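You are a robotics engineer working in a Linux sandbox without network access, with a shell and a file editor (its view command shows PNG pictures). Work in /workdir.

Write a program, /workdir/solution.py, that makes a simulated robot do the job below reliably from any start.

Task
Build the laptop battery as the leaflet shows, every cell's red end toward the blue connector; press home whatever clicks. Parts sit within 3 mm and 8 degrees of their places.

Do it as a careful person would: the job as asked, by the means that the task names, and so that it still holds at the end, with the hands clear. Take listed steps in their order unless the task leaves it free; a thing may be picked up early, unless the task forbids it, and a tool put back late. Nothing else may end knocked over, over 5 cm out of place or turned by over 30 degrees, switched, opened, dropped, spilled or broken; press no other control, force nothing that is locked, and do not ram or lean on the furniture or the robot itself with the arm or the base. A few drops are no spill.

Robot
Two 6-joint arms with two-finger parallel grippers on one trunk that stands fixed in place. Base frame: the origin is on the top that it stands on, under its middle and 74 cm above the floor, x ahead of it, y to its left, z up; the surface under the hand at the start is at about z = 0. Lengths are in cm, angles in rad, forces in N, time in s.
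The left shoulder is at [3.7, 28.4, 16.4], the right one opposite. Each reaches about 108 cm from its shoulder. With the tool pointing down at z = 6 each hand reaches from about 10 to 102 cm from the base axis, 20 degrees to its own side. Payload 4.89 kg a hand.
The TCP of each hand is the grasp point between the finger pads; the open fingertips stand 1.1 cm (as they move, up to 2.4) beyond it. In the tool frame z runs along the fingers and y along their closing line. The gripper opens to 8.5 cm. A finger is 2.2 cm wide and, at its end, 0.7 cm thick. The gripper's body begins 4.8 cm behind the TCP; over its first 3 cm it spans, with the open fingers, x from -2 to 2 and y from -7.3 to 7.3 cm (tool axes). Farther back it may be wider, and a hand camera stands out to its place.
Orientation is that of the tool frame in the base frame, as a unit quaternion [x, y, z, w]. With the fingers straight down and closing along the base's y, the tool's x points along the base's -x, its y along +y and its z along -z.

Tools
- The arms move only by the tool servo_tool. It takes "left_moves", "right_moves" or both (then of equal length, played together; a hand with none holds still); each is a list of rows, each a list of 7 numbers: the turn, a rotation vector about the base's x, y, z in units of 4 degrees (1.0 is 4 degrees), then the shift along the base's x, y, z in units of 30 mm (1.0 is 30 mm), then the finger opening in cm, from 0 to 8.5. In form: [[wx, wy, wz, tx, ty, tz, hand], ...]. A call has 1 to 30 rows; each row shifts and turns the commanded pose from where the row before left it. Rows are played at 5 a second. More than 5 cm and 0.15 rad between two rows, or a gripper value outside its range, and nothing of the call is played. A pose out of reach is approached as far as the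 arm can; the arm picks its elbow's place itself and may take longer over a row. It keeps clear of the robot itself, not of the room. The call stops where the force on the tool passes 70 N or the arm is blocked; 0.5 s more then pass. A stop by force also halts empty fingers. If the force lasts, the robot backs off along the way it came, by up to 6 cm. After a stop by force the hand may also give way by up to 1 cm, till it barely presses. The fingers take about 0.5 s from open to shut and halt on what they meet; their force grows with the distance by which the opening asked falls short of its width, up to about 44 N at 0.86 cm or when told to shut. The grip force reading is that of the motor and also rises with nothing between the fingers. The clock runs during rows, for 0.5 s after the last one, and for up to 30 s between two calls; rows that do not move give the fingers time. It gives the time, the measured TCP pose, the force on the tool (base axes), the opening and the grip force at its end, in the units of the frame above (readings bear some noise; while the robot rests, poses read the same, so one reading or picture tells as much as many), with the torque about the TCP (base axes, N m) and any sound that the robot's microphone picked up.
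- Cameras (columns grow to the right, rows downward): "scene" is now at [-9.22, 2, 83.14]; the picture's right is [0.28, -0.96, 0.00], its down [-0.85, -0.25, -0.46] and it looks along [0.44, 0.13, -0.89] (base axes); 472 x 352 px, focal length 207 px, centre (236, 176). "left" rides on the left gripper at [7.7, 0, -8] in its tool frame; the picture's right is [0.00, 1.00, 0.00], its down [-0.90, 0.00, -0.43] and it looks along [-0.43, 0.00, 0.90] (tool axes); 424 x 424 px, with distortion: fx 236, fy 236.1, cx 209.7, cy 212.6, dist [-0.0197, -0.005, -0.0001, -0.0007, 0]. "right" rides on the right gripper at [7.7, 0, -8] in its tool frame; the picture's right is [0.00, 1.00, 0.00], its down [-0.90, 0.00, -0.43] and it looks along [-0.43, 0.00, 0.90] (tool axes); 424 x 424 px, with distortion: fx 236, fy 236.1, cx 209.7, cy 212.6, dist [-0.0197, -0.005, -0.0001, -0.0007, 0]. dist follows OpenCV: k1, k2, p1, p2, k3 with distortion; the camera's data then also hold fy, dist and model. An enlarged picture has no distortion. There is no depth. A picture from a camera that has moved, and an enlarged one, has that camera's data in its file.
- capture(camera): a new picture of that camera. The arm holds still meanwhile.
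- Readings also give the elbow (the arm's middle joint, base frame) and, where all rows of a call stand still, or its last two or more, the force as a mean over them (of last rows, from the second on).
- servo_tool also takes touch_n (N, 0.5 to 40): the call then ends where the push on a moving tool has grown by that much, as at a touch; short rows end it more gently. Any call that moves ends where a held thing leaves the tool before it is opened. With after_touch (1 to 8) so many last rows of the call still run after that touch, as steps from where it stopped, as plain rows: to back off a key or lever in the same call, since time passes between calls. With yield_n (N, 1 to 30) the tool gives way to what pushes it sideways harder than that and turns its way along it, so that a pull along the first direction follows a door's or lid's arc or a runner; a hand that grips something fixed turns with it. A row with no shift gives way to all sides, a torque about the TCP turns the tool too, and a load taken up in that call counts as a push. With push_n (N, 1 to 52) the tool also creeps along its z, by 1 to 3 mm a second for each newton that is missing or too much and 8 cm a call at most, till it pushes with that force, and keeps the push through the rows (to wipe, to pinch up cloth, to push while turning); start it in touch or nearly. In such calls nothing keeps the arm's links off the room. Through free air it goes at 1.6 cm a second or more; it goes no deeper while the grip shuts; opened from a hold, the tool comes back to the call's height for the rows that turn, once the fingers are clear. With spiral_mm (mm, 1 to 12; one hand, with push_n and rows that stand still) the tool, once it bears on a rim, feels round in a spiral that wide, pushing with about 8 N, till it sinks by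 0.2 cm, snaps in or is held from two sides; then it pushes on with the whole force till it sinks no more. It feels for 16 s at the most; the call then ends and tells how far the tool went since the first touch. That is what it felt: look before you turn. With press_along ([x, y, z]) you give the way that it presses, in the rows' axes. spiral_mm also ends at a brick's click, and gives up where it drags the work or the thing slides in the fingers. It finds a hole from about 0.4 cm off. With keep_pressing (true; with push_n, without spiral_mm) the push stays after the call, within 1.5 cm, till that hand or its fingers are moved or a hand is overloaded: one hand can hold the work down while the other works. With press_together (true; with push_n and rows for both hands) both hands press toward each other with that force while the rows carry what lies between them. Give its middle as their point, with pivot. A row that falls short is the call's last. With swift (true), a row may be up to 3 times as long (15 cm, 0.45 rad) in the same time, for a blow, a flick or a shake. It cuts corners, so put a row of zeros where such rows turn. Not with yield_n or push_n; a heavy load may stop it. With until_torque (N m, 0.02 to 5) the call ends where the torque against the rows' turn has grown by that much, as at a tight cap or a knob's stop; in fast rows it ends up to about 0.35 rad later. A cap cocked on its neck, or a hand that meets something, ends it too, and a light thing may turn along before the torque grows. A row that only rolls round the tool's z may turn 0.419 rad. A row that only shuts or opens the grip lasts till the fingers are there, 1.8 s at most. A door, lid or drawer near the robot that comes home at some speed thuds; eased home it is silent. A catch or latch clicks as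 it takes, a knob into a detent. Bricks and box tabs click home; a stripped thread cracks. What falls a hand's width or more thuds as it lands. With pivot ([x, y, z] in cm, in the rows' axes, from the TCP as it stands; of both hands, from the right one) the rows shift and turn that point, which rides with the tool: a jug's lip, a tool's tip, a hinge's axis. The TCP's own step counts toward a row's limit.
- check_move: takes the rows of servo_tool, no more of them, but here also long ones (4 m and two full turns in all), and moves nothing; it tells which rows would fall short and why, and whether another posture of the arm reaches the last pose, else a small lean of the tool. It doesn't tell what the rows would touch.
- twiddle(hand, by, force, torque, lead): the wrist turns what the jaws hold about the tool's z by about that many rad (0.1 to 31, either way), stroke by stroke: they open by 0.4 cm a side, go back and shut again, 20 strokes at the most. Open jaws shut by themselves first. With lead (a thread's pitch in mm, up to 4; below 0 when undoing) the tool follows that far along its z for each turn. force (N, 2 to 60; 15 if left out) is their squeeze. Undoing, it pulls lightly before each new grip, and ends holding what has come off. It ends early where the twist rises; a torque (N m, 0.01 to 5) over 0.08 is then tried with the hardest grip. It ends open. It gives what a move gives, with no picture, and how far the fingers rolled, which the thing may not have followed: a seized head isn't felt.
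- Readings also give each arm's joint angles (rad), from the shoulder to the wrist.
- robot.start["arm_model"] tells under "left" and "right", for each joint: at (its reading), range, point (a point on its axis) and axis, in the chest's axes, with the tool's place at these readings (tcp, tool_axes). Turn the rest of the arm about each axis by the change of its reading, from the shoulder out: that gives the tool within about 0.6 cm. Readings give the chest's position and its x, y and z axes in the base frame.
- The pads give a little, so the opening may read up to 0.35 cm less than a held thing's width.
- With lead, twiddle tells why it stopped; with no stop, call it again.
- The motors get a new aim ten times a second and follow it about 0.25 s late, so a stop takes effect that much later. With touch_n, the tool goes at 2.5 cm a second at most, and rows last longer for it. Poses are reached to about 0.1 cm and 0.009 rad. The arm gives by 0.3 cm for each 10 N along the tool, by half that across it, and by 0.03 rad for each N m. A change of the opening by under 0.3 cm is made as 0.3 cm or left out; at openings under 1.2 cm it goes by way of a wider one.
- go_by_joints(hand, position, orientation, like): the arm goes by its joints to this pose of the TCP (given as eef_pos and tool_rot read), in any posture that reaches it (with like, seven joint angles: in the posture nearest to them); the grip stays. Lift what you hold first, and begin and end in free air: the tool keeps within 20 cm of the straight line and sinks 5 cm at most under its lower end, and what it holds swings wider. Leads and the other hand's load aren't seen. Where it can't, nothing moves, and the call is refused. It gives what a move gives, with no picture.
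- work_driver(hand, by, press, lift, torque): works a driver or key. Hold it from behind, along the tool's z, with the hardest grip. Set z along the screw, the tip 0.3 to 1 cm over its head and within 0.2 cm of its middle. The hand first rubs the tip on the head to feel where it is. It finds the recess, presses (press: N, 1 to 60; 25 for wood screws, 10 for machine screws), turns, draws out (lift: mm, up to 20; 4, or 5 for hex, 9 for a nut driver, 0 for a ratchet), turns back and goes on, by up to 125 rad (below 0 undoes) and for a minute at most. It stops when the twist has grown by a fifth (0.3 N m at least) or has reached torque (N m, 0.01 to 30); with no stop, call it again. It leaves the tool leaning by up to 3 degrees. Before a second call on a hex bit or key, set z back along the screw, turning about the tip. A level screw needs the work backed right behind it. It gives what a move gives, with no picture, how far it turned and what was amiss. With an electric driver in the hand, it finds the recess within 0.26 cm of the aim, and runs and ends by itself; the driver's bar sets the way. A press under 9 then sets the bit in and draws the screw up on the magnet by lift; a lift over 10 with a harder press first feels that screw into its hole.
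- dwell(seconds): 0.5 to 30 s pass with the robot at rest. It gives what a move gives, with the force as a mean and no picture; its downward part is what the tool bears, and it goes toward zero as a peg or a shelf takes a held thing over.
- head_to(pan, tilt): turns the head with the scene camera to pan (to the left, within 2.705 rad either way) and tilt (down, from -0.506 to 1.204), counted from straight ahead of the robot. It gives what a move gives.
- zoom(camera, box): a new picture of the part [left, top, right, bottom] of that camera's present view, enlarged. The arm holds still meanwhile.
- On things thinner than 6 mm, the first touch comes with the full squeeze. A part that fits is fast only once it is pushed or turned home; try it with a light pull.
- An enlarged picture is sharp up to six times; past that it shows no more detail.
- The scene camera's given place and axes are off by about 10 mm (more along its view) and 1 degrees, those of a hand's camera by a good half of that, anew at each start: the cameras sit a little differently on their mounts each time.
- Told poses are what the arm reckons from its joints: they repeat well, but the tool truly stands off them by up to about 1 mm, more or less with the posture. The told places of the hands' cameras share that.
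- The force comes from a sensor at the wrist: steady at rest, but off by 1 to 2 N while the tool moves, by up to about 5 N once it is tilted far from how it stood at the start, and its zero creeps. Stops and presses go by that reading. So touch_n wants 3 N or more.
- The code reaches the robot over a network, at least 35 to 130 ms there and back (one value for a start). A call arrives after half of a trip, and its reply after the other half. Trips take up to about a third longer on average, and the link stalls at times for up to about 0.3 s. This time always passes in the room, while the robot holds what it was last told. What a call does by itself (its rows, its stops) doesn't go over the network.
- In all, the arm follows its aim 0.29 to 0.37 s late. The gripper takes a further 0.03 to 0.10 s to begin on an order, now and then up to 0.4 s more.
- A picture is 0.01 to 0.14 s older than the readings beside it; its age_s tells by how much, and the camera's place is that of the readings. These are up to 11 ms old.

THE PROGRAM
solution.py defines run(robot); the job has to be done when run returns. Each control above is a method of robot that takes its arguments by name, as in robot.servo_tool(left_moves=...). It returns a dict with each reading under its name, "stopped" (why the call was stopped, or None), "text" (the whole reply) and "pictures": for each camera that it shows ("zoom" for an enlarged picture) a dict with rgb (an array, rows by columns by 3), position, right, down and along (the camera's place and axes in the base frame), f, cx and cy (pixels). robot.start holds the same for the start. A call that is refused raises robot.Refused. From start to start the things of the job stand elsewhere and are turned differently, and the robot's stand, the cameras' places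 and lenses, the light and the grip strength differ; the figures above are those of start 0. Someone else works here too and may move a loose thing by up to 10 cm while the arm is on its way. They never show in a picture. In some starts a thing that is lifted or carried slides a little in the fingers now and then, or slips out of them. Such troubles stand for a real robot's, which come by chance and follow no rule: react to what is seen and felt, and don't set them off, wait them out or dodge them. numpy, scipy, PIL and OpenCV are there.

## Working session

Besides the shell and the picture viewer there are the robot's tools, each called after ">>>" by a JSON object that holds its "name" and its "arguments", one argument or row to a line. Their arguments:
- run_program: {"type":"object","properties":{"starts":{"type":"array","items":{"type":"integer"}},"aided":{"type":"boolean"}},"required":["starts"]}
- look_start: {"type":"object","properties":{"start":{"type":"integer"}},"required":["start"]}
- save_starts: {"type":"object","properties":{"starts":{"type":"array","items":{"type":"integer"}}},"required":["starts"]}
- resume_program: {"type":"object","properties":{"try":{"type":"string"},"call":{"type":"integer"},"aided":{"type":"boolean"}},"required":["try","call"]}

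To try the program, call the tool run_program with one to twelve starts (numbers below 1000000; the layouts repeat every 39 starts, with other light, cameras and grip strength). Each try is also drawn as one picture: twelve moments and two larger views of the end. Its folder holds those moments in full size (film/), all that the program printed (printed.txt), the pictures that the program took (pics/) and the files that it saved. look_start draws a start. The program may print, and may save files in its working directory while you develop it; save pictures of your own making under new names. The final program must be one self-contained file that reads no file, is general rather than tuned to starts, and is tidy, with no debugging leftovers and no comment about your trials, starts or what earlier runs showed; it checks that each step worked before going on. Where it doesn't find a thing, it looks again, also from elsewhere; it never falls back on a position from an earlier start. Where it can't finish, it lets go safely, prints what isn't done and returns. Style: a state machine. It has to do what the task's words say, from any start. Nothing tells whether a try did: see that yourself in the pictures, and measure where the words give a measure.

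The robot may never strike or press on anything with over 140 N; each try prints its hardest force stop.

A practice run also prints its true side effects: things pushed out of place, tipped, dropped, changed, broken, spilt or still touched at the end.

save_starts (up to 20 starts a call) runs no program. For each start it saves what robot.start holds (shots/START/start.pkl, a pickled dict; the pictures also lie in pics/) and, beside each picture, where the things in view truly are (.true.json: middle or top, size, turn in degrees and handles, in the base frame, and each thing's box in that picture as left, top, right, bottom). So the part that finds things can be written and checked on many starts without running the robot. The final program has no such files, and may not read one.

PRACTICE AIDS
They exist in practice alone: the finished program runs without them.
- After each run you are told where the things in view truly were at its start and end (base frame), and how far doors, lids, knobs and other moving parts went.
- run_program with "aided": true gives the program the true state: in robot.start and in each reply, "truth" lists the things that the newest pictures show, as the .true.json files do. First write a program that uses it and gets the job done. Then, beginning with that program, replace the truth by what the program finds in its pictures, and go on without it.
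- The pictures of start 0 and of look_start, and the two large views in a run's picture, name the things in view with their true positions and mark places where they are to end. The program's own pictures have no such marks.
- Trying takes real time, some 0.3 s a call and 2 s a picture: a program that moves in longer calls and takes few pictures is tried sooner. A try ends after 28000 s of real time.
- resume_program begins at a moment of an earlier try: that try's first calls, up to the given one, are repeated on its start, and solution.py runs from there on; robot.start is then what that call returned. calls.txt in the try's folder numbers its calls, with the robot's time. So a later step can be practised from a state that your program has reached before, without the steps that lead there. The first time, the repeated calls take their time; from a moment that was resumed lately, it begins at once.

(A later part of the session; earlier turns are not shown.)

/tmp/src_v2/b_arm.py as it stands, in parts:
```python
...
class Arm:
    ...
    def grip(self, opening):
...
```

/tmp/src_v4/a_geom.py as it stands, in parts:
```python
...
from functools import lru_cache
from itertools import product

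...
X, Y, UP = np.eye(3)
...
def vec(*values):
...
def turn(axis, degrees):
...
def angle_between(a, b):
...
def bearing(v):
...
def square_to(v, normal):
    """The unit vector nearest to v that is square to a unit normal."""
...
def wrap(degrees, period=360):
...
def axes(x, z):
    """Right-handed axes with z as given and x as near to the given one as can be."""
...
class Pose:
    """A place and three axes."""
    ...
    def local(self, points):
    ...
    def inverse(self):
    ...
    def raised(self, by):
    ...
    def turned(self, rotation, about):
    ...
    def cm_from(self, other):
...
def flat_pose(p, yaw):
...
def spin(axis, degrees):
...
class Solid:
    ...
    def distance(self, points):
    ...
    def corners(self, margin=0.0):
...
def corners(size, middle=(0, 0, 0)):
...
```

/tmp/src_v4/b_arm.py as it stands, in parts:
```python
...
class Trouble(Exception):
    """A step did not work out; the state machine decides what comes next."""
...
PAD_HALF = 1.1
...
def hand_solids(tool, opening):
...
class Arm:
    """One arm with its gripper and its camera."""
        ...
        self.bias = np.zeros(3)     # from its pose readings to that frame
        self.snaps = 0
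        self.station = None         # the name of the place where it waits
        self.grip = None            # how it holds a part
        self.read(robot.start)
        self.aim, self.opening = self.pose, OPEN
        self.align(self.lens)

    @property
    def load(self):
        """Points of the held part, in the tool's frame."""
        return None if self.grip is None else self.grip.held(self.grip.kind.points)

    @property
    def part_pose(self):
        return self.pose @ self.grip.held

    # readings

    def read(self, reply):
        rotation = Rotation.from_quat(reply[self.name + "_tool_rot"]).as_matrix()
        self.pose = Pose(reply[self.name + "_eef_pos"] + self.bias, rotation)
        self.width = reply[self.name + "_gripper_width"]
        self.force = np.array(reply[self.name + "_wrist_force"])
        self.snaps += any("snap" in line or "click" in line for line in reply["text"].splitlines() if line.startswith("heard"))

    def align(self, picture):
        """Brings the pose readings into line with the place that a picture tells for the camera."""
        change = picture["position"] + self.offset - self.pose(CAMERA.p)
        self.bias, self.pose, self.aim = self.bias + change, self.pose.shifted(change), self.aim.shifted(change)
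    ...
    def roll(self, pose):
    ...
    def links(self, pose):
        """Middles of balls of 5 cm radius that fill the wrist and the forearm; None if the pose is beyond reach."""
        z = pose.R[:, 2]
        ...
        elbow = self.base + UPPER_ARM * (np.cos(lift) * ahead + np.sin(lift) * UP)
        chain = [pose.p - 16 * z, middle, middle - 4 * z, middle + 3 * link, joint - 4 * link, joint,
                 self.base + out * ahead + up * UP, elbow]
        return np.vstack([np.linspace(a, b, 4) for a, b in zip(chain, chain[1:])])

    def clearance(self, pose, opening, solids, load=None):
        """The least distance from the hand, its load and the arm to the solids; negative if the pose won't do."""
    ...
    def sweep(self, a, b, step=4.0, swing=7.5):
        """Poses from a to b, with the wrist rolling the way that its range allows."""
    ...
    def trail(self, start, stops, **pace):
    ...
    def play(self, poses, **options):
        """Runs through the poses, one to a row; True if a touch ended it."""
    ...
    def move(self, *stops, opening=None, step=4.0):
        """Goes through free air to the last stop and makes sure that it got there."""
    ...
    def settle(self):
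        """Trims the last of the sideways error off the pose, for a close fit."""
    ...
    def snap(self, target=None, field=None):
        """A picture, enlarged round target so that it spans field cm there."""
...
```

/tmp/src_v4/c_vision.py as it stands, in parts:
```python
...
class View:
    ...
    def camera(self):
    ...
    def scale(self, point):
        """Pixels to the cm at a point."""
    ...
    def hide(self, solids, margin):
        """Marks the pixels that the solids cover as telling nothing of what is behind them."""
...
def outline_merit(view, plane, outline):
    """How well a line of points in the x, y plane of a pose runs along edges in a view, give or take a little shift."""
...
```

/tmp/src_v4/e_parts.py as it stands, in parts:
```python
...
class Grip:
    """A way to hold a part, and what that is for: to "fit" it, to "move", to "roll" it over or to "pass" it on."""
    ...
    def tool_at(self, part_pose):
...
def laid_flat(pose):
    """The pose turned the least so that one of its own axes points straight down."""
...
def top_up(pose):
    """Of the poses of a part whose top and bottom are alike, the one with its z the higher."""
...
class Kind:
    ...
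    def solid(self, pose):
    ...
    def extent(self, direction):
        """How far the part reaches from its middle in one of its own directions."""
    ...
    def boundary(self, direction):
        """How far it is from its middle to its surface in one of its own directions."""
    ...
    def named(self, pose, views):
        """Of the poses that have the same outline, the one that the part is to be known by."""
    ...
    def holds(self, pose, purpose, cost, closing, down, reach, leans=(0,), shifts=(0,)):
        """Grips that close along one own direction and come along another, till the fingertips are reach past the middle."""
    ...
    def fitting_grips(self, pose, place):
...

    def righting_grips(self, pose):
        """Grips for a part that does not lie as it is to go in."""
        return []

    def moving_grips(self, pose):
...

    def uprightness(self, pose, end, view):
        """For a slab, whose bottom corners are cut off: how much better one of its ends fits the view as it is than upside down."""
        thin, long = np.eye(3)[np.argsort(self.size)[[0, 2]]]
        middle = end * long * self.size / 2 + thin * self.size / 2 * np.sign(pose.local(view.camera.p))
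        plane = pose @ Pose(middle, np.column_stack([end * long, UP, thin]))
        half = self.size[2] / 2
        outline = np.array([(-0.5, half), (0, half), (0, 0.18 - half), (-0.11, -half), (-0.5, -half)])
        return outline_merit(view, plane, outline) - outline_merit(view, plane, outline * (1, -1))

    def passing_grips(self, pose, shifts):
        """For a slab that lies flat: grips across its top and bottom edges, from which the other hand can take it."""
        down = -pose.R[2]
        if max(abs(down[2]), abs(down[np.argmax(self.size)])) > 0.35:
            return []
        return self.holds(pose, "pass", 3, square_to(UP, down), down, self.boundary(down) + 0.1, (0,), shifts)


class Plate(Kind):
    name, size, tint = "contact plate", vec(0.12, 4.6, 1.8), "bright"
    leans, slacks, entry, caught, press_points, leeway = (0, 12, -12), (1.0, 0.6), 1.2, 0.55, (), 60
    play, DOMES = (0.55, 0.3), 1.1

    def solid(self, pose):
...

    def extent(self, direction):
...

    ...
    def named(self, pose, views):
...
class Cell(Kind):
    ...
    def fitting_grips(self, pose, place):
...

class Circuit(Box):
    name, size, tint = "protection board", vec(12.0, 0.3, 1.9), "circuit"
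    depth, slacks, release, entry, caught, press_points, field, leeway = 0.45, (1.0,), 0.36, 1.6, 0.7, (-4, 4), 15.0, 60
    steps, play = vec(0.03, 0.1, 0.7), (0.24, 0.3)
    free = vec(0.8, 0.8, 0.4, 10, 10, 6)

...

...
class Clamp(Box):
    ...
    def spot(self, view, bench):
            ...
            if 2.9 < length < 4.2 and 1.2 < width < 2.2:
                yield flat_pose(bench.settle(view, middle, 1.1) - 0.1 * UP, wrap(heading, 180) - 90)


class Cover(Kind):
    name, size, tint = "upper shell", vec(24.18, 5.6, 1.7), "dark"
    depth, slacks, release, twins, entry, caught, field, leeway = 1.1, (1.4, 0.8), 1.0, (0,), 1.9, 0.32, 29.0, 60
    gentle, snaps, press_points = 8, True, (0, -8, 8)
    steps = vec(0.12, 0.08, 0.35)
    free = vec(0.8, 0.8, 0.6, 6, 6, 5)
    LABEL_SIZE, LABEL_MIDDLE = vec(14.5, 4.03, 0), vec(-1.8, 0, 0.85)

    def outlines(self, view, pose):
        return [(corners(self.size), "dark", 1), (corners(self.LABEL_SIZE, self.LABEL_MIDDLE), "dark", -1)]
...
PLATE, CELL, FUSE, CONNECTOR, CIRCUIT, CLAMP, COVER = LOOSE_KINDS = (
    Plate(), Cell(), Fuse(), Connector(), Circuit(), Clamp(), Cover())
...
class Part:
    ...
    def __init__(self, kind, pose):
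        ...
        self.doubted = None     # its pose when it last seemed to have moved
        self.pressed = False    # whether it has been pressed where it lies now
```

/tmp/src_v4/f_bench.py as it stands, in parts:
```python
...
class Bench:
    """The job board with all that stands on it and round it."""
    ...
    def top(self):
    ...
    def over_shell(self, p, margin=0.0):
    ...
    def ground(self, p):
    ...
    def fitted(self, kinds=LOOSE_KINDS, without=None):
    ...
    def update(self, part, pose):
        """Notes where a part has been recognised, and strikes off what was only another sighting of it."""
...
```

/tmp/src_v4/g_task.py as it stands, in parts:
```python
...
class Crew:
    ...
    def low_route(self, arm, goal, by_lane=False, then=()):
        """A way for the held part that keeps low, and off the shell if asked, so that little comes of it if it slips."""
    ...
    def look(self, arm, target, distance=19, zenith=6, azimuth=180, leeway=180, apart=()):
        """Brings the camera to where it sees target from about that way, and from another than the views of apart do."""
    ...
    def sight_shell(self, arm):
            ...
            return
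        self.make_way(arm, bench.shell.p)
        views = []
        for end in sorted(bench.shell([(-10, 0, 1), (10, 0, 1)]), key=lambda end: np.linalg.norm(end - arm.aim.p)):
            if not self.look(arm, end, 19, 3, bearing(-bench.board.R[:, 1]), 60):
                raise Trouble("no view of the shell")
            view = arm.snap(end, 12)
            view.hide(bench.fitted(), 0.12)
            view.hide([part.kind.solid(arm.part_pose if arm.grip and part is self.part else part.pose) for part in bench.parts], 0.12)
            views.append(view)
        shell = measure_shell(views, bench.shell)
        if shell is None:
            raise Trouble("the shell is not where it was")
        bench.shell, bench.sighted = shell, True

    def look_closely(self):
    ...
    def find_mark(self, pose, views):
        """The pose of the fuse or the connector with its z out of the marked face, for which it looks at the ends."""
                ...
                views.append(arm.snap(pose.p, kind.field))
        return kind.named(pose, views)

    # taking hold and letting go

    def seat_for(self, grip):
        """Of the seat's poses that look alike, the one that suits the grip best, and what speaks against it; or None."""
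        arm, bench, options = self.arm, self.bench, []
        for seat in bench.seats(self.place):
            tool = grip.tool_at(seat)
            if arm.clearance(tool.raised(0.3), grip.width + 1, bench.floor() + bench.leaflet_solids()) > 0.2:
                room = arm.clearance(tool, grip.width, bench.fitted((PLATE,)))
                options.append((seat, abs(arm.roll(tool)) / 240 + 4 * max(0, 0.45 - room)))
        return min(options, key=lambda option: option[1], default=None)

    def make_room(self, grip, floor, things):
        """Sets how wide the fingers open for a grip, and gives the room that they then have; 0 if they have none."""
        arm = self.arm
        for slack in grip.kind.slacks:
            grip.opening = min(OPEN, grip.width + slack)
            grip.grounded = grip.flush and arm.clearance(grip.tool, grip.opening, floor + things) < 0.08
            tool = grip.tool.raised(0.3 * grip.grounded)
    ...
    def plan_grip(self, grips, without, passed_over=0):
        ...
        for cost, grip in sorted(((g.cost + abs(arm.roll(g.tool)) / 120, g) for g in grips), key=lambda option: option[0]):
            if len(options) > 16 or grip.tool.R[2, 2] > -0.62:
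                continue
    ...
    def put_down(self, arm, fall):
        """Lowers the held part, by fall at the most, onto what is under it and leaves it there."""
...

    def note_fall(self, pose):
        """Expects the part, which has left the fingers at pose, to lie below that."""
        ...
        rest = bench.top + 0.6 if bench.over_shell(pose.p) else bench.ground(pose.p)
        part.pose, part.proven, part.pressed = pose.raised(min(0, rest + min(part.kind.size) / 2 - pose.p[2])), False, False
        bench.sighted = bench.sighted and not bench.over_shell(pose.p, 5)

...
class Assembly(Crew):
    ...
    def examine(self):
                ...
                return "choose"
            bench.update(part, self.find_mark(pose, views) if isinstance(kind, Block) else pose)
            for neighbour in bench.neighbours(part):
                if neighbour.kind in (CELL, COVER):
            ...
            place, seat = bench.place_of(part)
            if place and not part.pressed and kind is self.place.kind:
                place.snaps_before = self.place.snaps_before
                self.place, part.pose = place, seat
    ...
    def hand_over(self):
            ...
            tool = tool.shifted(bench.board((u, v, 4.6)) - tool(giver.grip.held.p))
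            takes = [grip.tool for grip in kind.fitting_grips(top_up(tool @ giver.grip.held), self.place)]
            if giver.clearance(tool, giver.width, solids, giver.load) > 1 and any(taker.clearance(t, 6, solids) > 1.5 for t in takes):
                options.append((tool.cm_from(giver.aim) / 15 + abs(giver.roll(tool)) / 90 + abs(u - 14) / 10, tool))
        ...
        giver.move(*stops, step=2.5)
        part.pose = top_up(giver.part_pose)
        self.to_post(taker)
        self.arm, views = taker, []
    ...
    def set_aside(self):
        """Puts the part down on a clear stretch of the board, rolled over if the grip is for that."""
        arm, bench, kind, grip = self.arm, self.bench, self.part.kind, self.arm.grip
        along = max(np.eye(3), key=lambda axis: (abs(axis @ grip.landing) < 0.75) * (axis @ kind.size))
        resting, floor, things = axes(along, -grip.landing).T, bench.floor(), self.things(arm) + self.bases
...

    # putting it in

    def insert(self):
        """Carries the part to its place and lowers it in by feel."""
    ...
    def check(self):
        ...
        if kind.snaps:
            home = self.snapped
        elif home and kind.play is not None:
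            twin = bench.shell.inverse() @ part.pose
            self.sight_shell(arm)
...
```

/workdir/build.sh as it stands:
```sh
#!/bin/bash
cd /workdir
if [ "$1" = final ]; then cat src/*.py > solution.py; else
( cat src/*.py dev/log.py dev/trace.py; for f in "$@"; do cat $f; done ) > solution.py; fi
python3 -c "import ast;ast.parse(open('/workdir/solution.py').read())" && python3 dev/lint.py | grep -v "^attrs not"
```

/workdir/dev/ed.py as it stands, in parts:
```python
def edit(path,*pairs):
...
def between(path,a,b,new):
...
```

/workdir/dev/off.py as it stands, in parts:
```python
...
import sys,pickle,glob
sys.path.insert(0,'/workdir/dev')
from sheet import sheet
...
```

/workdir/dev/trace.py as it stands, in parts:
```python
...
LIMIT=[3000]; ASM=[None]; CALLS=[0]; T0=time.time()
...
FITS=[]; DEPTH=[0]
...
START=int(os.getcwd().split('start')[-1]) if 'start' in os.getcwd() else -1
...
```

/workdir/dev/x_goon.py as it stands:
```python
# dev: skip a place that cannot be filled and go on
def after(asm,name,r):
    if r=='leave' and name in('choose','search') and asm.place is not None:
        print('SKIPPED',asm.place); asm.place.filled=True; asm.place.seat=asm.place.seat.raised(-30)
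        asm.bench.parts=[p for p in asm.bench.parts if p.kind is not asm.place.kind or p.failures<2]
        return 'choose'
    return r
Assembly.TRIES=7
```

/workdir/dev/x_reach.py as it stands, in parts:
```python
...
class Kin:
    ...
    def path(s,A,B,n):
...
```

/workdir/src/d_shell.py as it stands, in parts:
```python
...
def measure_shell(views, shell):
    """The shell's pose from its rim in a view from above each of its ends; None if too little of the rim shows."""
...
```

View /tmp/m.png

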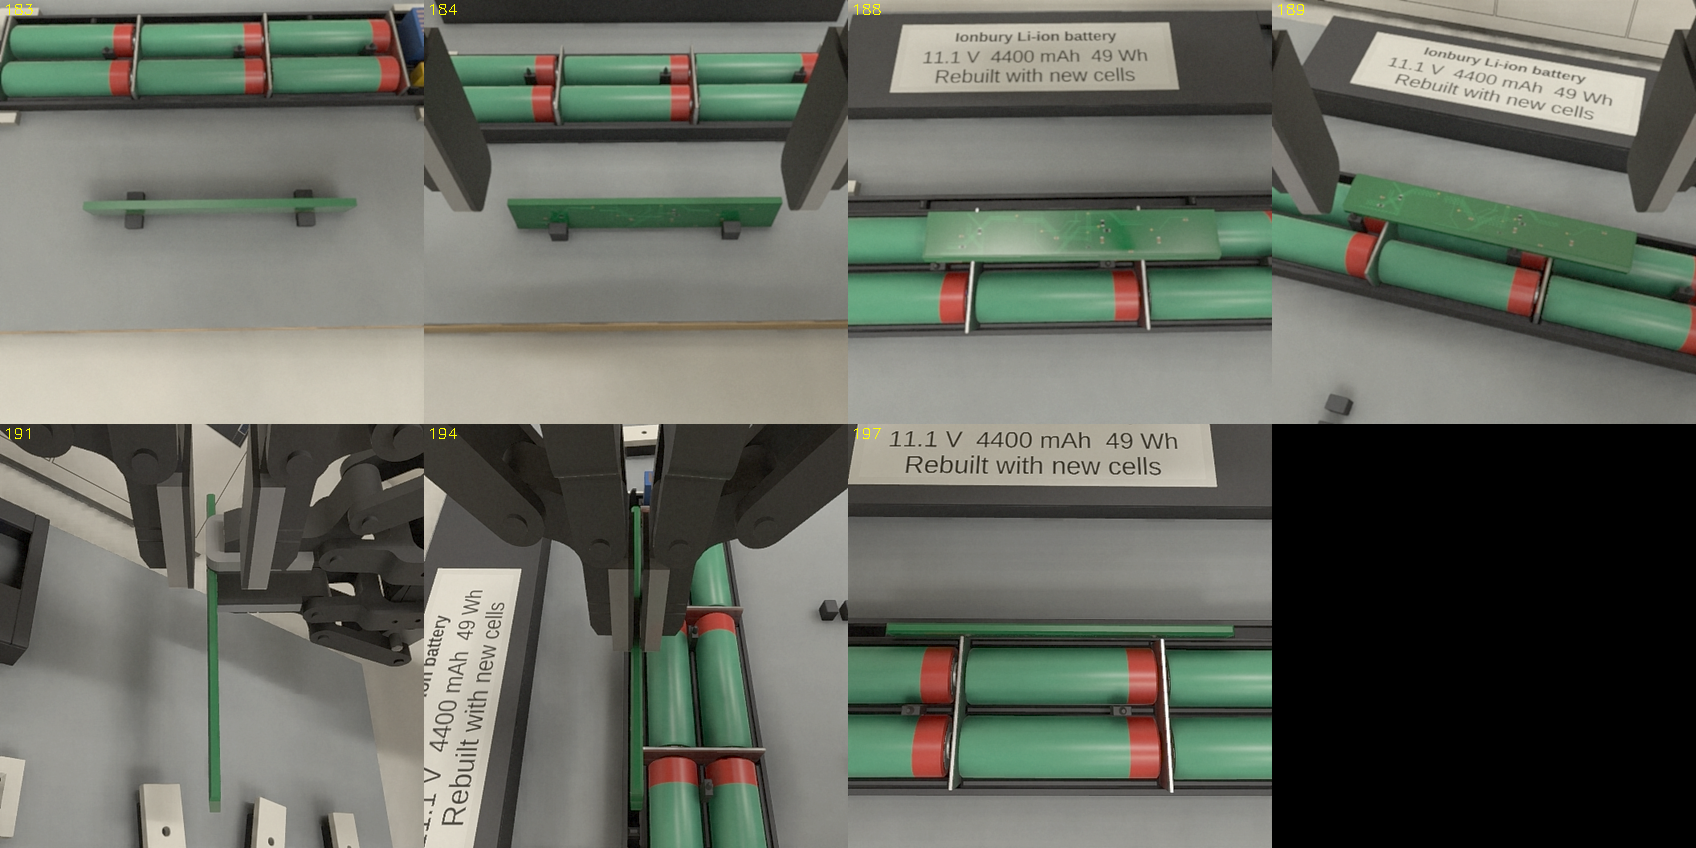

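```bash
cd /workdir && cat > /tmp/t1.py <<'EOF'
import pickle
for run in ('021_start0','021_start12','021_start17','021_start7'):
    D=pickle.load(open(f'/workdir/runs/{run}/log.pkl','rb'))
    first={};last={}
    for l in D['log']:
        for t in l['truth']:
            k=t['name']
            if any(s in k for s in('plate','protection','clamp','fuse','connector')):
                key=(k,tuple(round(c) for c in t['centre'][:2]))
                last[key]=(t['yaw'],t['tilt'],t['centre'][2])
    print(run)
    for k,v in sorted(last.items()): print('  ',k,v)
    del D
EOF
python3 /tmp/t1.py | head -90
```

```text
021_start0
   ('cell clamp', (30, -2)) (-90.0, 0, 3.2)
   ('cell clamp', (30, 4)) (-90.0, 0, 3.2)
   ('cell clamp', (30, 5)) (-90.0, 1, 5.2)
   ('cell clamp', (30, 11)) (-90.0, 0, 3.2)
   ('cell clamp', (32, -23)) (-86.0, 0, 2.0)
   ('cell clamp', (32, -18)) (-100.0, 0, 2.0)
   ('cell clamp', (32, -12)) (-82.0, 0, 2.0)
   ('connector block', (20, -6)) (0.0, 0, 2.1)
   ('connector block', (22, -4)) (121.0, 90, 1.6)
   ('connector block', (30, -5)) (90.0, 0, 2.5)
   ('connector block', (31, -5)) (90.0, 0, 4.8)
   ('connector block', (42, -9)) (-9.0, 90, 1.6)
   ('contact plate', (23, -23)) (-90.0, 0, 1.9)
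   ('contact plate', (23, -20)) (-90.0, 0, 1.9)
   ('contact plate', (23, -16)) (-90.0, 0, 1.9)
   ('contact plate', (23, -12)) (-90.0, 0, 1.9)
   ('contact plate', (30, -4)) (-90.0, 0, 2.1)
   ('contact plate', (30, 3)) (-90.0, 0, 2.1)
   ('contact plate', (30, 10)) (-90.0, 0, 2.1)
   ('contact plate', (30, 17)) (-90.0, 1, 2.1)
   ('protection board', (22, 6)) (-90.0, 0, 2.0)
   ('protection board', (32, 6)) (-90.0, 0, 2.2)
   ('thermal fuse', (20, -6)) (90.0, 0, 1.7)
   ('thermal fuse', (28, -5)) (90.0, 0, 2.4)
   ('thermal fuse', (42, -28)) (-35.0, 90, 1.4)
021_start12
   ('cell clamp', (34, 3)) (-90.0, 1, 5.1)
   ('cell clamp', (34, 16)) (-90.0, 1, 5.3)
   ('cell clamp', (35, 3)) (-90.0, 0, 3.2)
   ('cell clamp', (35, 10)) (-90.0, 0, 3.2)
   ('cell clamp', (35, 16)) (-90.0, 0, 3.2)
   ('cell clamp', (36, -18)) (-86.0, 0, 2.0)
   ('cell clamp', (36, -13)) (-100.0, 0, 2.0)
   ('cell clamp', (36, -8)) (-82.0, 0, 2.0)
   ('connector block', (35, 0)) (-90.0, 0, 2.5)
   ('connector block', (36, 0)) (-90.0, 0, 2.5)
   ('connector block', (45, -19)) (-135.0, 0, 2.1)
   ('connector block', (45, -10)) (-11.0, 90, 1.6)
   ('connector block', (48, -7)) (-33.0, 90, 1.6)
   ('contact plate', (28, -18)) (-90.0, 0, 1.9)
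   ('contact plate', (28, -15)) (-90.0, 0, 1.9)
   ('contact plate', (28, -11)) (-90.0, 0, 1.9)
   ('contact plate', (28, -7)) (-90.0, 0, 1.9)
   ('contact plate', (34, 1)) (-90.0, 0, 2.1)
   ('contact plate', (34, 8)) (-90.0, 0, 2.1)
   ('contact plate', (34, 15)) (-90.0, 0, 2.1)
   ('contact plate', (34, 22)) (-90.0, 0, 2.1)
   ('contact plate', (35, 1)) (-90.0, 0, 2.1)
   ('contact plate', (35, 8)) (-90.0, 0, 2.1)
   ('contact plate', (35, 15)) (-90.0, 0, 2.1)
   ('contact plate', (35, 22)) (-90.0, 0, 2.1)
   ('protection board', (27, 10)) (-90.0, 0, 2.0)
   ('protection board', (37, 11)) (-90.0, 0, 2.2)
   ('protection board', (37, 12)) (-90.0, 0, 2.2)
   ('thermal fuse', (33, 0)) (90.0, 0, 2.4)
   ('thermal fuse', (42, -27)) (-171.0, 90, 0.4)
   ('thermal fuse', (45, -18)) (90.0, 0, 1.7)
021_start17
   ('cell clamp', (30, -2)) (-90.0, 0, 3.2)
   ('cell clamp', (30, 4)) (-90.0, 0, 3.2)
   ('cell clamp', (30, 11)) (-90.0, 0, 3.2)
   ('cell clamp', (32, -23)) (-86.0, 0, 2.0)
   ('cell clamp', (32, -18)) (-100.0, 0, 2.0)
   ('cell clamp', (32, -12)) (-82.0, 0, 2.0)
   ('connector block', (20, -15)) (180.0, 0, 2.1)
   ('connector block', (30, -5)) (-90.0, 0, 2.5)
   ('connector block', (40, -12)) (-14.0, 90, 1.6)
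   ('connector block', (45, 7)) (0.0, 121, 1.1)
   ('contact plate', (20, -5)) (0.0, 0, 1.9)
   ('contact plate', (23, -23)) (-90.0, 0, 1.9)
   ('contact plate', (23, -20)) (-90.0, 0, 1.9)
   ('contact plate', (23, -16)) (-90.0, 0, 1.9)
   ('contact plate', (23, -12)) (-90.0, 0, 1.9)
   ('contact plate', (25, 9)) (0.0, 89, 1.5)
   ('contact plate', (26, 10)) (-90.0, 20, 2.6)
   ('contact plate', (30, -4)) (-90.0, 0, 2.1)
   ('contact plate', (30, 3)) (-90.0, 0, 2.1)
   ('contact plate', (30, 10)) (90.0, 0, 2.1)
   ('contact plate', (30, 17)) (-91.0, 0, 2.1)
   ('contact plate', (39, -2)) (-78.0, 37, 5.6)
   ('protection board', (22, 6)) (-90.0, 0, 2.0)
   ('protection board', (28, 6)) (-90.0, 91, 3.2)
   ('protection board', (32, 6)) (90.0, 0, 2.2)
   ('protection board', (38, -12)) (-180.0, 142, 5.6)
   ('protection board', (39, 12)) (180.0, 142, 5.7)
   ('protection board', (39, 24)) (0.0, 38, 5.7)
   ('protection board', (39, 29)) (90.0, 90, 1.2)
   ('protection board', (39, 30)) (-90.0, 90, 1.2)
   ('protection board', (41, 29)) (-90.0, 90, 1.2)
```

```bash
cd /workdir && cat > /tmp/e1.py <<'EOF'
import sys; sys.path.insert(0,'/workdir/dev')
from ed import *
edit('a_geom.py','from itertools import product','from itertools import chain, product')
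edit('b_arm.py','''        chain = [pose.p - 16 * z, middle, middle - 4 * z, middle + 3 * link, joint - 4 * link, joint,
                 self.base + out * ahead + up * UP, elbow]
        return np.vstack([np.linspace(a, b, 4) for a, b in zip(chain, chain[1:])])''',
'''        spine = [pose.p - 16 * z, middle, middle - 4 * z, middle + 3 * link, joint - 4 * link, joint,
                 self.base + out * ahead + up * UP, elbow]
        return np.vstack([np.linspace(a, b, 4) for a, b in zip(spine, spine[1:])])''')
edit('e_parts.py',
'''    @property
    def tool(self):
        return self.tool_at(self.part_pose)
''','''    @property
    def tool(self):
        return self.tool_at(self.part_pose)

    @property
    def from_above(self):
        return self.tool.R[2, 2] < -0.62

    @property
    def landing_height(self):
        """How high the part's middle is when it, or else the pad, first touches what it is put aside on."""
        pad = hand_solids(self.held.inverse(), self.width)[0]
        return max(self.kind.extent(self.landing), np.max(pad.corners() @ self.landing))
''',
'''    def uprightness(self, pose, end, view):
        """For a slab, whose bottom corners are cut off: how much better one of its ends fits the view as it is than upside down."""
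        thin, long = np.eye(3)[np.argsort(self.size)[[0, 2]]]
        middle = end * long * self.size / 2 + thin * self.size / 2 * np.sign(pose.local(view.camera.p))
        plane = pose @ Pose(middle, np.column_stack([end * long, UP, thin]))
        half = self.size[2] / 2
        outline = np.array([(-0.5, half), (0, half), (0, 0.18 - half), (-0.11, -half), (-0.5, -half)])
        return outline_merit(view, plane, outline) - outline_merit(view, plane, outline * (1, -1))

    def passing_grips(self, pose, shifts):
        """For a slab that lies flat: grips across its top and bottom edges, from which the other hand can take it."""
        down = -pose.R[2]
        if max(abs(down[2]), abs(down[np.argmax(self.size)])) > 0.35:
            return []
        return self.holds(pose, "pass", 3, square_to(UP, down), down, self.boundary(down) + 0.1, (0,), shifts)


class Plate(Kind):
''','''
class Slab(Kind):
    """A thin part that goes in on edge; its bottom corners are cut off."""

    passing_shifts = (0,)   # where along it one hand may hold it out to the other

    def ends(self, pose):
        """Frames in the middles of both ends of its upper face, with x outward, y toward its top and z out of the face."""
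        thin, long = np.eye(3)[np.argsort(self.size)[[0, 2]]]
        face = thin * np.sign(thin @ pose.R[2])
        return [pose @ Pose((end + face) * self.size / 2, np.column_stack([end, UP, face])) for end in (long, -long)]

    def uprightness(self, end, view):
        """How much better one of its ends fits a view as it is than upside down."""
        half = self.size[2] / 2
        outline = np.array([(-0.5, half), (0, half), (0, 0.18 - half), (-0.11, -half), (-0.5, -half)])
        return outline_merit(view, end, outline) - outline_merit(view, end, outline * (1, -1))

    def righting_grips(self, pose):
        """If it lies flat: grips across its top and bottom edges, from which the other hand can take it."""
        down = -pose.R[2]
        if max(abs(down[2]), abs(down[np.argmax(self.size)])) > 0.35:
            return []
        return self.holds(pose, "pass", 3, square_to(UP, down), down, self.boundary(down) + 0.1, (0,), self.passing_shifts)


class Plate(Slab):
''',
'''    play, DOMES = (0.55, 0.3), 1.1
''','''    play, passing_shifts, DOMES = (0.55, 0.3), (0, 0.4, -0.4), 1.1
''',
'''
    def righting_grips(self, pose):
        return self.passing_grips(pose, (0, 0.4, -0.4))
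''','',
'class Circuit(Box):','class Circuit(Slab, Box):',
'''    steps, play = vec(0.03, 0.1, 0.7), (0.24, 0.3)
''','''    steps, play, passing_shifts = vec(0.03, 0.1, 0.7), (0.24, 0.3), (3.2, -3.2, 4.2, -4.2, 5, -5)
''',
'''    def righting_grips(self, pose):
        return self.passing_grips(pose, (3.2, -3.2, 4.2, -4.2, 5, -5))

''','',
'''                yield flat_pose(bench.settle(view, middle, 1.1) - 0.1 * UP, wrap(heading, 180) - 90)
''','''                yield flat_pose(bench.settle(view, middle, 1.1) - 0.1 * UP, wrap(heading, 180) - 90)

    def righting_grips(self, pose):
        """If it is upside down: grips by its ends with a corner of the pads, to tip it past its edge so that it falls over."""
        if pose.R[2, 2] > -0.7:
            yield from super().righting_grips(pose)
            return
        for closing, lean, sign in product((Y, -Y), (50, 46), (1, -1)):
            approach = turn(closing, lean) @ UP
            pad_end = 0.1 * UP - 0.3 * np.cross(closing, UP) - PAD_HALF * np.cross(approach, closing)
            yield Grip(self, pose, "roll", 3, pad_end, approach, sign * closing, turn(closing, 108) @ UP)
''',
'''        self.pressed = False    # whether it has been pressed where it lies now
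''','''        self.pressed = False    # whether it has been pressed where it lies now
        self.inverted = False   # whether it is upside down, though it doesn't look it
''')
edit('g_task.py',
'''        views = []
        for end in sorted(bench.shell([(-10, 0, 1), (10, 0, 1)]), key=lambda end: np.linalg.norm(end - arm.aim.p)):
            if not self.look(arm, end, 19, 3, bearing(-bench.board.R[:, 1]), 60):
                raise Trouble("no view of the shell")
            view = arm.snap(end, 12)
            view.hide(bench.fitted(), 0.12)
            view.hide([part.kind.solid(arm.part_pose if arm.grip and part is self.part else part.pose) for part in bench.parts], 0.12)
            views.append(view)
        shell = measure_shell(views, bench.shell)
        if shell is None:
            raise Trouble("the shell is not where it was")
        bench.shell, bench.sighted = shell, True
''','''        for distance in (19, 26):
            ends = sorted(bench.shell([(-10, 0, 1), (10, 0, 1)]), key=lambda end: np.linalg.norm(end - arm.aim.p))
            shell = measure_shell([self.view_of_rim(arm, end, distance) for end in ends], bench.shell)
            if shell is not None:
                bench.shell = shell
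                break
        else:
            print("The shell's rim doesn't show; the next place is left to be felt for.")
        bench.sighted = True

    def view_of_rim(self, arm, end, distance):
        bench = self.bench
        if not self.look(arm, end, distance, 3, bearing(-bench.board.R[:, 1]), 60):
            raise Trouble("no view of the shell")
        view = arm.snap(end, 12)
        loose = [part.kind.solid(arm.part_pose if arm.grip and part is self.part else part.pose) for part in bench.parts]
        view.hide(bench.fitted() + loose, 0.12)
        return view
''',
'''        return kind.named(pose, views)

''','''        return kind.named(pose, views)

    def find_top(self, pose):
        """The pose of a slab that lies flat with its z toward the top edge, for which it looks at both ends face on."""
        arm, kind, uprightness = self.arm, self.part.kind, 0
        for end in kind.ends(pose):
            tilt = angle_between(end.R[:, 2], UP)
            if self.look(arm, end.p, 15, tilt, *((bearing(end.R[:, 2]), 30) if tilt > 12 else (180, 180))):
                uprightness += kind.uprightness(end, arm.snap(end.p, 4))
        return pose if uprightness >= 0 else pose @ spin(X, 180)

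    def right_way_up(self, pose, views):
        """The part's pose with its z toward what is to be its top."""
        if isinstance(self.part.kind, Block):
            return self.find_mark(pose, views)
        if isinstance(self.part.kind, Slab) and abs(pose.R[2, 2]) < 0.6:
            return self.find_top(pose)
        return pose

''',
'''            if len(options) > 16 or grip.tool.R[2, 2] > -0.62:''','''            if len(options) > 16 or not grip.from_above:''',
'''        part.pose, part.proven, part.pressed = pose.raised(min(0, rest + min(part.kind.size) / 2 - pose.p[2])), False, False
''','''        part.pose = pose.raised(min(0, rest + min(part.kind.size) / 2 - pose.p[2]))
        part.proven = part.pressed = part.inverted = False
''',
'''            bench.update(part, self.find_mark(pose, views) if isinstance(kind, Block) else pose)
''','''            bench.update(part, self.right_way_up(pose, views))
''',
'''            if place and not part.pressed and kind is self.place.kind:
''','''            if part.inverted:
                part.pose = (seat or part.pose) @ spin(X, 180)
            elif place and not part.pressed and kind is self.place.kind:
''',
'''            takes = [grip.tool for grip in kind.fitting_grips(top_up(tool @ giver.grip.held), self.place)]
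''','''            takes = [grip.tool for grip in kind.fitting_grips(tool @ giver.grip.held, self.place) if grip.from_above]
''',
'''        part.pose = top_up(giver.part_pose)
''','''        part.pose = giver.part_pose
''',
'''            home = self.snapped
''','''            home = self.snapped
            part.inverted = kind is CLAMP and not home and abs(self.heights[0]) < 0.12
''',
'''    def note_fall(self, pose):''','''    def clear_spots(self, grip):
        """Poses of the hand that put the held part down on a clear stretch of the board, the best first."""
        arm, bench, kind = self.arm, self.bench, grip.kind
        along = max(np.eye(3), key=lambda axis: (abs(axis @ grip.landing) < 0.75) * (axis @ kind.size))
        resting, floor, things = axes(along, -grip.landing).T, bench.floor(), self.things(arm) + self.bases
        options = []
        for (u, v), yaw in product(Bench.CLEARINGS, range(0, 360, 45)):
            pose = bench.board @ Pose((u, v, grip.landing_height), turn(UP, yaw) @ resting)
            if arm.side * (pose.p[1] - bench.board.p[1]) > -14 and all(map(bench.over_board, pose(corners(kind.size + 1)))):
                tool, room = grip.tool_at(pose), min(solid.distance(pose(kind.points)).min() for solid in things)
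                awkward = abs(arm.roll(tool)) / 90 + 2 * abs(np.sin(np.radians(yaw))) + 3 * (pose.cm_from(grip.part_pose) < 3)
                if room > 0.8:
                    options.append((pose.cm_from(arm.pose) / 25 + awkward - min(room, 4), tool))
        return [tool for _, tool in sorted(options, key=lambda option: option[0])
                if arm.clearance(tool, grip.opening, things) > 0.6 and arm.clearance(tool.raised(0.3), grip.width, floor) > 0.1]

    def workable(self, tool):
        """Whether the held part, put down from this pose, leaves room for a grip that gets on with it."""
        kind, pose = self.part.kind, laid_flat(tool @ self.arm.grip.held)
        floor, things = self.bench.floor(), self.things(self.arm) + self.bases
        grips = chain(kind.fitting_grips(pose, self.place), kind.righting_grips(pose))
        return any(grip.from_above and self.make_room(grip, floor, things) for grip in grips)

    def note_fall(self, pose):''')
between('g_task.py','''        arm, bench, kind, grip = self.arm, self.bench, self.part.kind, self.arm.grip
        along = max''','    # putting it in','''        arm, part, grip = self.arm, self.part, self.arm.grip
        wanted = part.kind is self.place.kind
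        spots = self.clear_spots(grip)[3 * part.failures:][:30]
        part.failures += 1
        for tool in chain(filter(self.workable, spots) if wanted and grip.purpose == "move" else (), spots):
            stops = self.low_route(arm, tool.raised(3), then=[tool])
            if stops:
                arm.move(*stops, step=2.5)
                self.put_down(arm, 3.4)
                part.failures, part.inverted = 0, part.inverted and grip.purpose != "roll"
                return "examine" if wanted and grip.purpose == "roll" else "choose"
        self.put_down(arm, arm.part_pose.p[2] - self.bench.ground(arm.part_pose.p))
        raise Trouble("no room to put the %s aside" % part.kind.name)

''')
EOF
python3 /tmp/e1.py && ./build.sh && python3 - <<'EOF'
exec(open('/workdir/dev/off.py').read())
p=Pose((0,0,0.2),turn(X,180))
for g in CLAMP.righting_grips(p):
    pad=hand_solids(g.tool,g.width)[0].corners()
    print(g.from_above,g.flush,g.tool.R[:,2],'low',pad[np.argmin(pad[:,2])],'land',g.landing,round(g.landing_height,2),round(CLAMP.extent(g.landing),2))
print([c.__name__ for c in Circuit.__mro__])
EOF
```

```text
unused globals []
attrs never used []
lines 2305 longest 148
True False [ 0.77 -0.   -0.64] low [-0.3 -1.7  0.1] land [ 0.95  0.   -0.31] 1.55 0.82
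True False [ 0.77 -0.   -0.64] low [-0.3  1.7  0.1] land [ 0.95  0.   -0.31] 1.55 0.82
True False [ 0.72 -0.   -0.69] low [-0.3 -1.7  0.1] land [ 0.95  0.   -0.31] 1.63 0.82
True False [ 0.72 -0.   -0.69] low [-0.3  1.7  0.1] land [ 0.95  0.   -0.31] 1.63 0.82
True False [-0.77 -0.   -0.64] low [0.3 1.7 0.1] land [-0.95  0.   -0.31] 1.55 0.82
True False [-0.77 -0.   -0.64] low [ 0.3 -1.7  0.1] land [-0.95  0.   -0.31] 1.55 0.82
True False [-0.72 -0.   -0.69] low [0.3 1.7 0.1] land [-0.95  0.   -0.31] 1.63 0.82
True False [-0.72 -0.   -0.69] low [ 0.3 -1.7  0.1] land [-0.95  0.   -0.31] 1.63 0.82
['Circuit', 'Slab', 'Box', 'Kind', 'object']
```

```bash
cd /workdir && cat > dev/x_flat.py <<'EOF'
# dev: let slabs fall flat, and turn one clamp over
RNG=np.random.default_rng(START+1000); DROPPED=set(); PROB={'contact plate':0.5,'protection board':1.0}
_move=Arm.move
def dmove(self,*stops,opening=None,step=4.0):
    asm=ASM[0]
    if TAG[0]=='insert' and self.grip and step==2.5 and id(asm.place) not in DROPPED:
        DROPPED.add(id(asm.place)); kind=self.grip.kind
        if RNG.random()<PROB.get(kind.name,0):
            poses=self.trail(self.aim,list(stops),step=step)
            ok=[i for i,p in enumerate(poses) if not asm.bench.over_shell(p.p,1.5)] or [0]
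            n=int(RNG.choice(ok)); self.play(poses[:n+1])
            pp=self.aim@self.grip.held; long=pp.R[:,int(np.argmax(kind.size))]
            goal=self.aim.turned(turn(UP,RNG.uniform(-30,30))@turn(long,RNG.choice([-1,1])*22),pp.p).raised(0.7)
            self.play(self.sweep(self.aim,goal)+[goal])
            self.opening=min(8.5,self.grip.width+1.5)
            try: self.play([goal]*3)
            except Trouble: pass
            print('DROP %s at'%kind.name,asm.bench.shell.local(self.part_pose.p))
            raise Trouble('the part slipped out of the fingers')
    return _move(self,*stops,opening=opening,step=step)
Arm.move=dmove
ONCE=[]
def checkpoint(asm):
    nxt=next((p for p in asm.bench.places if not p.filled),None)
    clamps=[p for p in asm.bench.parts if p.kind is CLAMP]
    if nxt and nxt.kind is CLAMP and clamps and not ONCE:
        ONCE.append(1); min(clamps,key=lambda p:p.pose.cm_from(asm.bench.shell)).inverted=True; print('FORCE INVERT')
LIMIT[0]=4200
EOF
cat >> dev/trace.py <<'EOF'
_upr=Slab.uprightness
def uprightness(self,end,view):
    r=_upr(self,end,view); print('   upright v%d %.1f scale %d top way'%(view.index,r,view.scale(end.p)),end.R[:,1],'end',end.p); FITS.append(dict(state='upright',kind=self.name,views=[view.index],end=(end.p,end.R),merit=r)); return r
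Slab.uprightness=uprightness
EOF
./build.sh dev/x_goon.py dev/x_flat.py
```

```text
unused globals []
attrs never used []
lines 2305 longest 148
```

>>> {"name": "run_program", "arguments": {
  "starts": [41,44,47,50],
  "aided": true
}}

```text
start 41: the program ran to its end; ended at 2081 s after 1656 calls; force stops 0; side effects: none; picture: runs/025_start41/film.png
truly, at the start (base frame, cm): green battery cell middle [26.7, 33.7, 1.9], turned -6.0 degrees; green battery cell middle [17.8, 23.9, 1.9], turned 83.0 degrees; green battery cell middle [40.7, 31.7, 1.9], turned -36.0 degrees; green battery cell middle [28.2, 23.7, 1.9], turned -90.0 degrees; green battery cell middle [16.9, 36.4, 1.9], turned -166.0 degrees; green battery cell middle [47.0, 7.2, 0.9], turned 92.0 degrees; protection board middle [21.8, 5.5, 2.0], turned -90.0 degrees; cell clamp middle [31.5, -17.7, 2.0], turned -100.0 degrees; connector block middle [41.7, -13.7, 1.6], turned 141.0 degrees; thermal fuse middle [45.0, -27.5, 0.7], turned 96.0 degrees; upper battery shell middle [38.2, 1.3, 1.8], turned -90.0 degrees; battery leaflet middle [57.6, 2.5, 13.3], turned -88.0 degrees; lower battery shell middle [29.8, 5.5, 2.2], turned -90.0 degrees; grey job board middle [30.3, 5.5, 1.0], turned -90.0 degrees
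truly, at the end (base frame, cm): green battery cell middle [28.5, 13.3, 2.1], turned -90.0 degrees; green battery cell middle [30.7, 6.6, 2.1], turned -90.0 degrees; protection board middle [24.9, 5.4, 1.2], turned -95.0 degrees; connector block middle [30.5, -5.3, 2.5], turned -90.0 degrees; thermal fuse middle [41.2, -23.4, 1.4], turned 131.0 degrees; upper battery shell middle [29.9, 5.6, 2.8], turned -90.0 degrees
real 2215 s | 13 seen, off: [] | 26 notes: The cell clamp is not home. | set_aside: no room to put the cell clamp aside | set_aside: no room to put the cell clamp aside | The battery is built.

start 44: the program ran to its end; ended at 1923 s after 1630 calls; force stops 1, the hardest at 70 N; side effects: none; picture: runs/025_start44/film.png
truly, at the start (base frame, cm): green battery cell middle [45.5, 42.9, 1.9], turned -26.0 degrees; cell clamp middle [36.5, -7.5, 2.0], turned -82.0 degrees; cell clamp middle [36.5, -12.7, 2.0], turned -100.0 degrees; cell clamp middle [36.5, -17.9, 2.0], turned -86.0 degrees; connector block middle [47.1, -9.2, 1.6], turned 118.0 degrees; thermal fuse middle [47.5, -20.2, 1.4], turned -1.0 degrees; upper battery shell middle [44.5, 10.5, 1.8], turned -90.0 degrees; battery leaflet middle [61.2, 3.4, 13.3], turned -91.0 degrees
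truly, at the end (base frame, cm): contact plate middle [28.3, -10.8, 1.9], turned -90.0 degrees; green battery cell middle [33.6, 4.6, 2.1], turned -90.0 degrees; connector block middle [35.5, -0.3, 2.5], turned 90.0 degrees; upper battery shell middle [34.9, 10.6, 2.8], turned -90.0 degrees
real 2040 s | 15 seen, off: ['15:clamp[ 0.1  0.1 -0. ] y0 t180'] | 27 notes: set_aside: no room to put the cell clamp aside | The cell clamp at (7.9, -0.2) cm from the shell's middle could not be  | SKIPPED cell clamp at (7.9, -0.2) cm from the shell's middle | The battery is built.

start 47: the program ran to its end; ended at 1733 s after 1373 calls; force stops 0; side effects: none; picture: runs/025_start47/film.png
truly, at the start (base frame, cm): green battery cell middle [41.5, 37.9, 1.9], turned -73.0 degrees; green battery cell middle [47.5, 37.8, 1.9], turned -55.0 degrees; green battery cell middle [44.0, 30.2, 1.9], turned 128.0 degrees; cell clamp middle [36.5, -7.5, 2.0], turned -82.0 degrees; cell clamp middle [36.5, -12.7, 2.0], turned -100.0 degrees; cell clamp middle [36.5, -17.9, 2.0], turned -86.0 degrees; connector block middle [47.4, -10.1, 1.6], turned 37.0 degrees; thermal fuse middle [48.0, -21.8, 1.4], turned -49.0 degrees; upper battery shell middle [44.5, 10.5, 1.8], turned -90.0 degrees; battery leaflet middle [62.1, 8.5, 13.3], turned -89.0 degrees; lower battery shell middle [34.8, 10.5, 2.2], turned -90.0 degrees; grey job board middle [35.3, 10.5, 1.0], turned -90.0 degrees
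truly, at the end (base frame, cm): green battery cell middle [35.8, 4.7, 2.1], turned -90.0 degrees; green battery cell middle [33.6, 18.4, 2.1], turned -90.0 degrees; green battery cell middle [35.7, 11.5, 2.1], turned -90.0 degrees; connector block middle [35.5, -0.2, 2.5], turned 90.0 degrees; upper battery shell middle [34.9, 10.6, 2.8], turned -90.0 degrees
real 1860 s | 16 seen, off: [] | 16 notes: The cell clamp is not home. | set_aside: no room to put the cell clamp aside | set_aside: no room to put the cell clamp aside | The battery is built.

start 50: the program ran to its end; ended at 2184 s after 1939 calls; force stops 0; side effects: none; picture: runs/025_start50/film.png
truly, at the start (base frame, cm): green battery cell middle [42.7, 38.3, 1.9], turned 94.0 degrees; green battery cell middle [33.6, 40.9, 1.9], turned -82.0 degrees; green battery cell middle [28.1, 27.4, 1.9], turned 95.0 degrees; green battery cell middle [40.4, 28.4, 1.9], turned -164.0 degrees; protection board middle [21.8, 10.5, 2.0], turned -90.0 degrees; cell clamp middle [31.5, -7.5, 2.0], turned -82.0 degrees; cell clamp middle [31.5, -12.7, 2.0], turned -100.0 degrees; cell clamp middle [31.5, -17.9, 2.0], turned -86.0 degrees; connector block middle [41.1, -9.0, 1.6], turned 83.0 degrees; thermal fuse middle [39.9, -20.3, 1.4], turned 126.0 degrees; upper battery shell middle [39.5, 10.5, 1.8], turned -90.0 degrees; battery leaflet middle [57.5, 4.3, 13.3], turned -88.0 degrees; orange cloth middle [28.8, -48.1, 1.7], its own corners [[26.4, -44.2, 0.1], [21.1, -51.9, 0.3], [31.8, -56.6, 0.1], [39.6, -39.0, 0.1]], 29% lying open
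truly, at the end (base frame, cm): contact plate middle [23.3, -7.0, 1.9], turned -90.0 degrees; contact plate middle [23.6, -9.3, 1.6], turned -131.0 degrees; cell clamp middle [40.1, -14.4, 1.2], turned -178.0 degrees; connector block middle [30.5, -0.3, 2.5], turned -90.0 degrees; upper battery shell middle [29.9, 10.6, 2.8], turned -90.0 degrees
real 2447 s | 14 seen, off: ['15:clamp[ 0.1 -0.  -0. ] y0 t180'] | 35 notes: set_aside: no room to put the cell clamp aside | The cell clamp at (7.9, -0.2) cm from the shell's middle could not be  | SKIPPED cell clamp at (7.9, -0.2) cm from the shell's middle | The battery is built.
```

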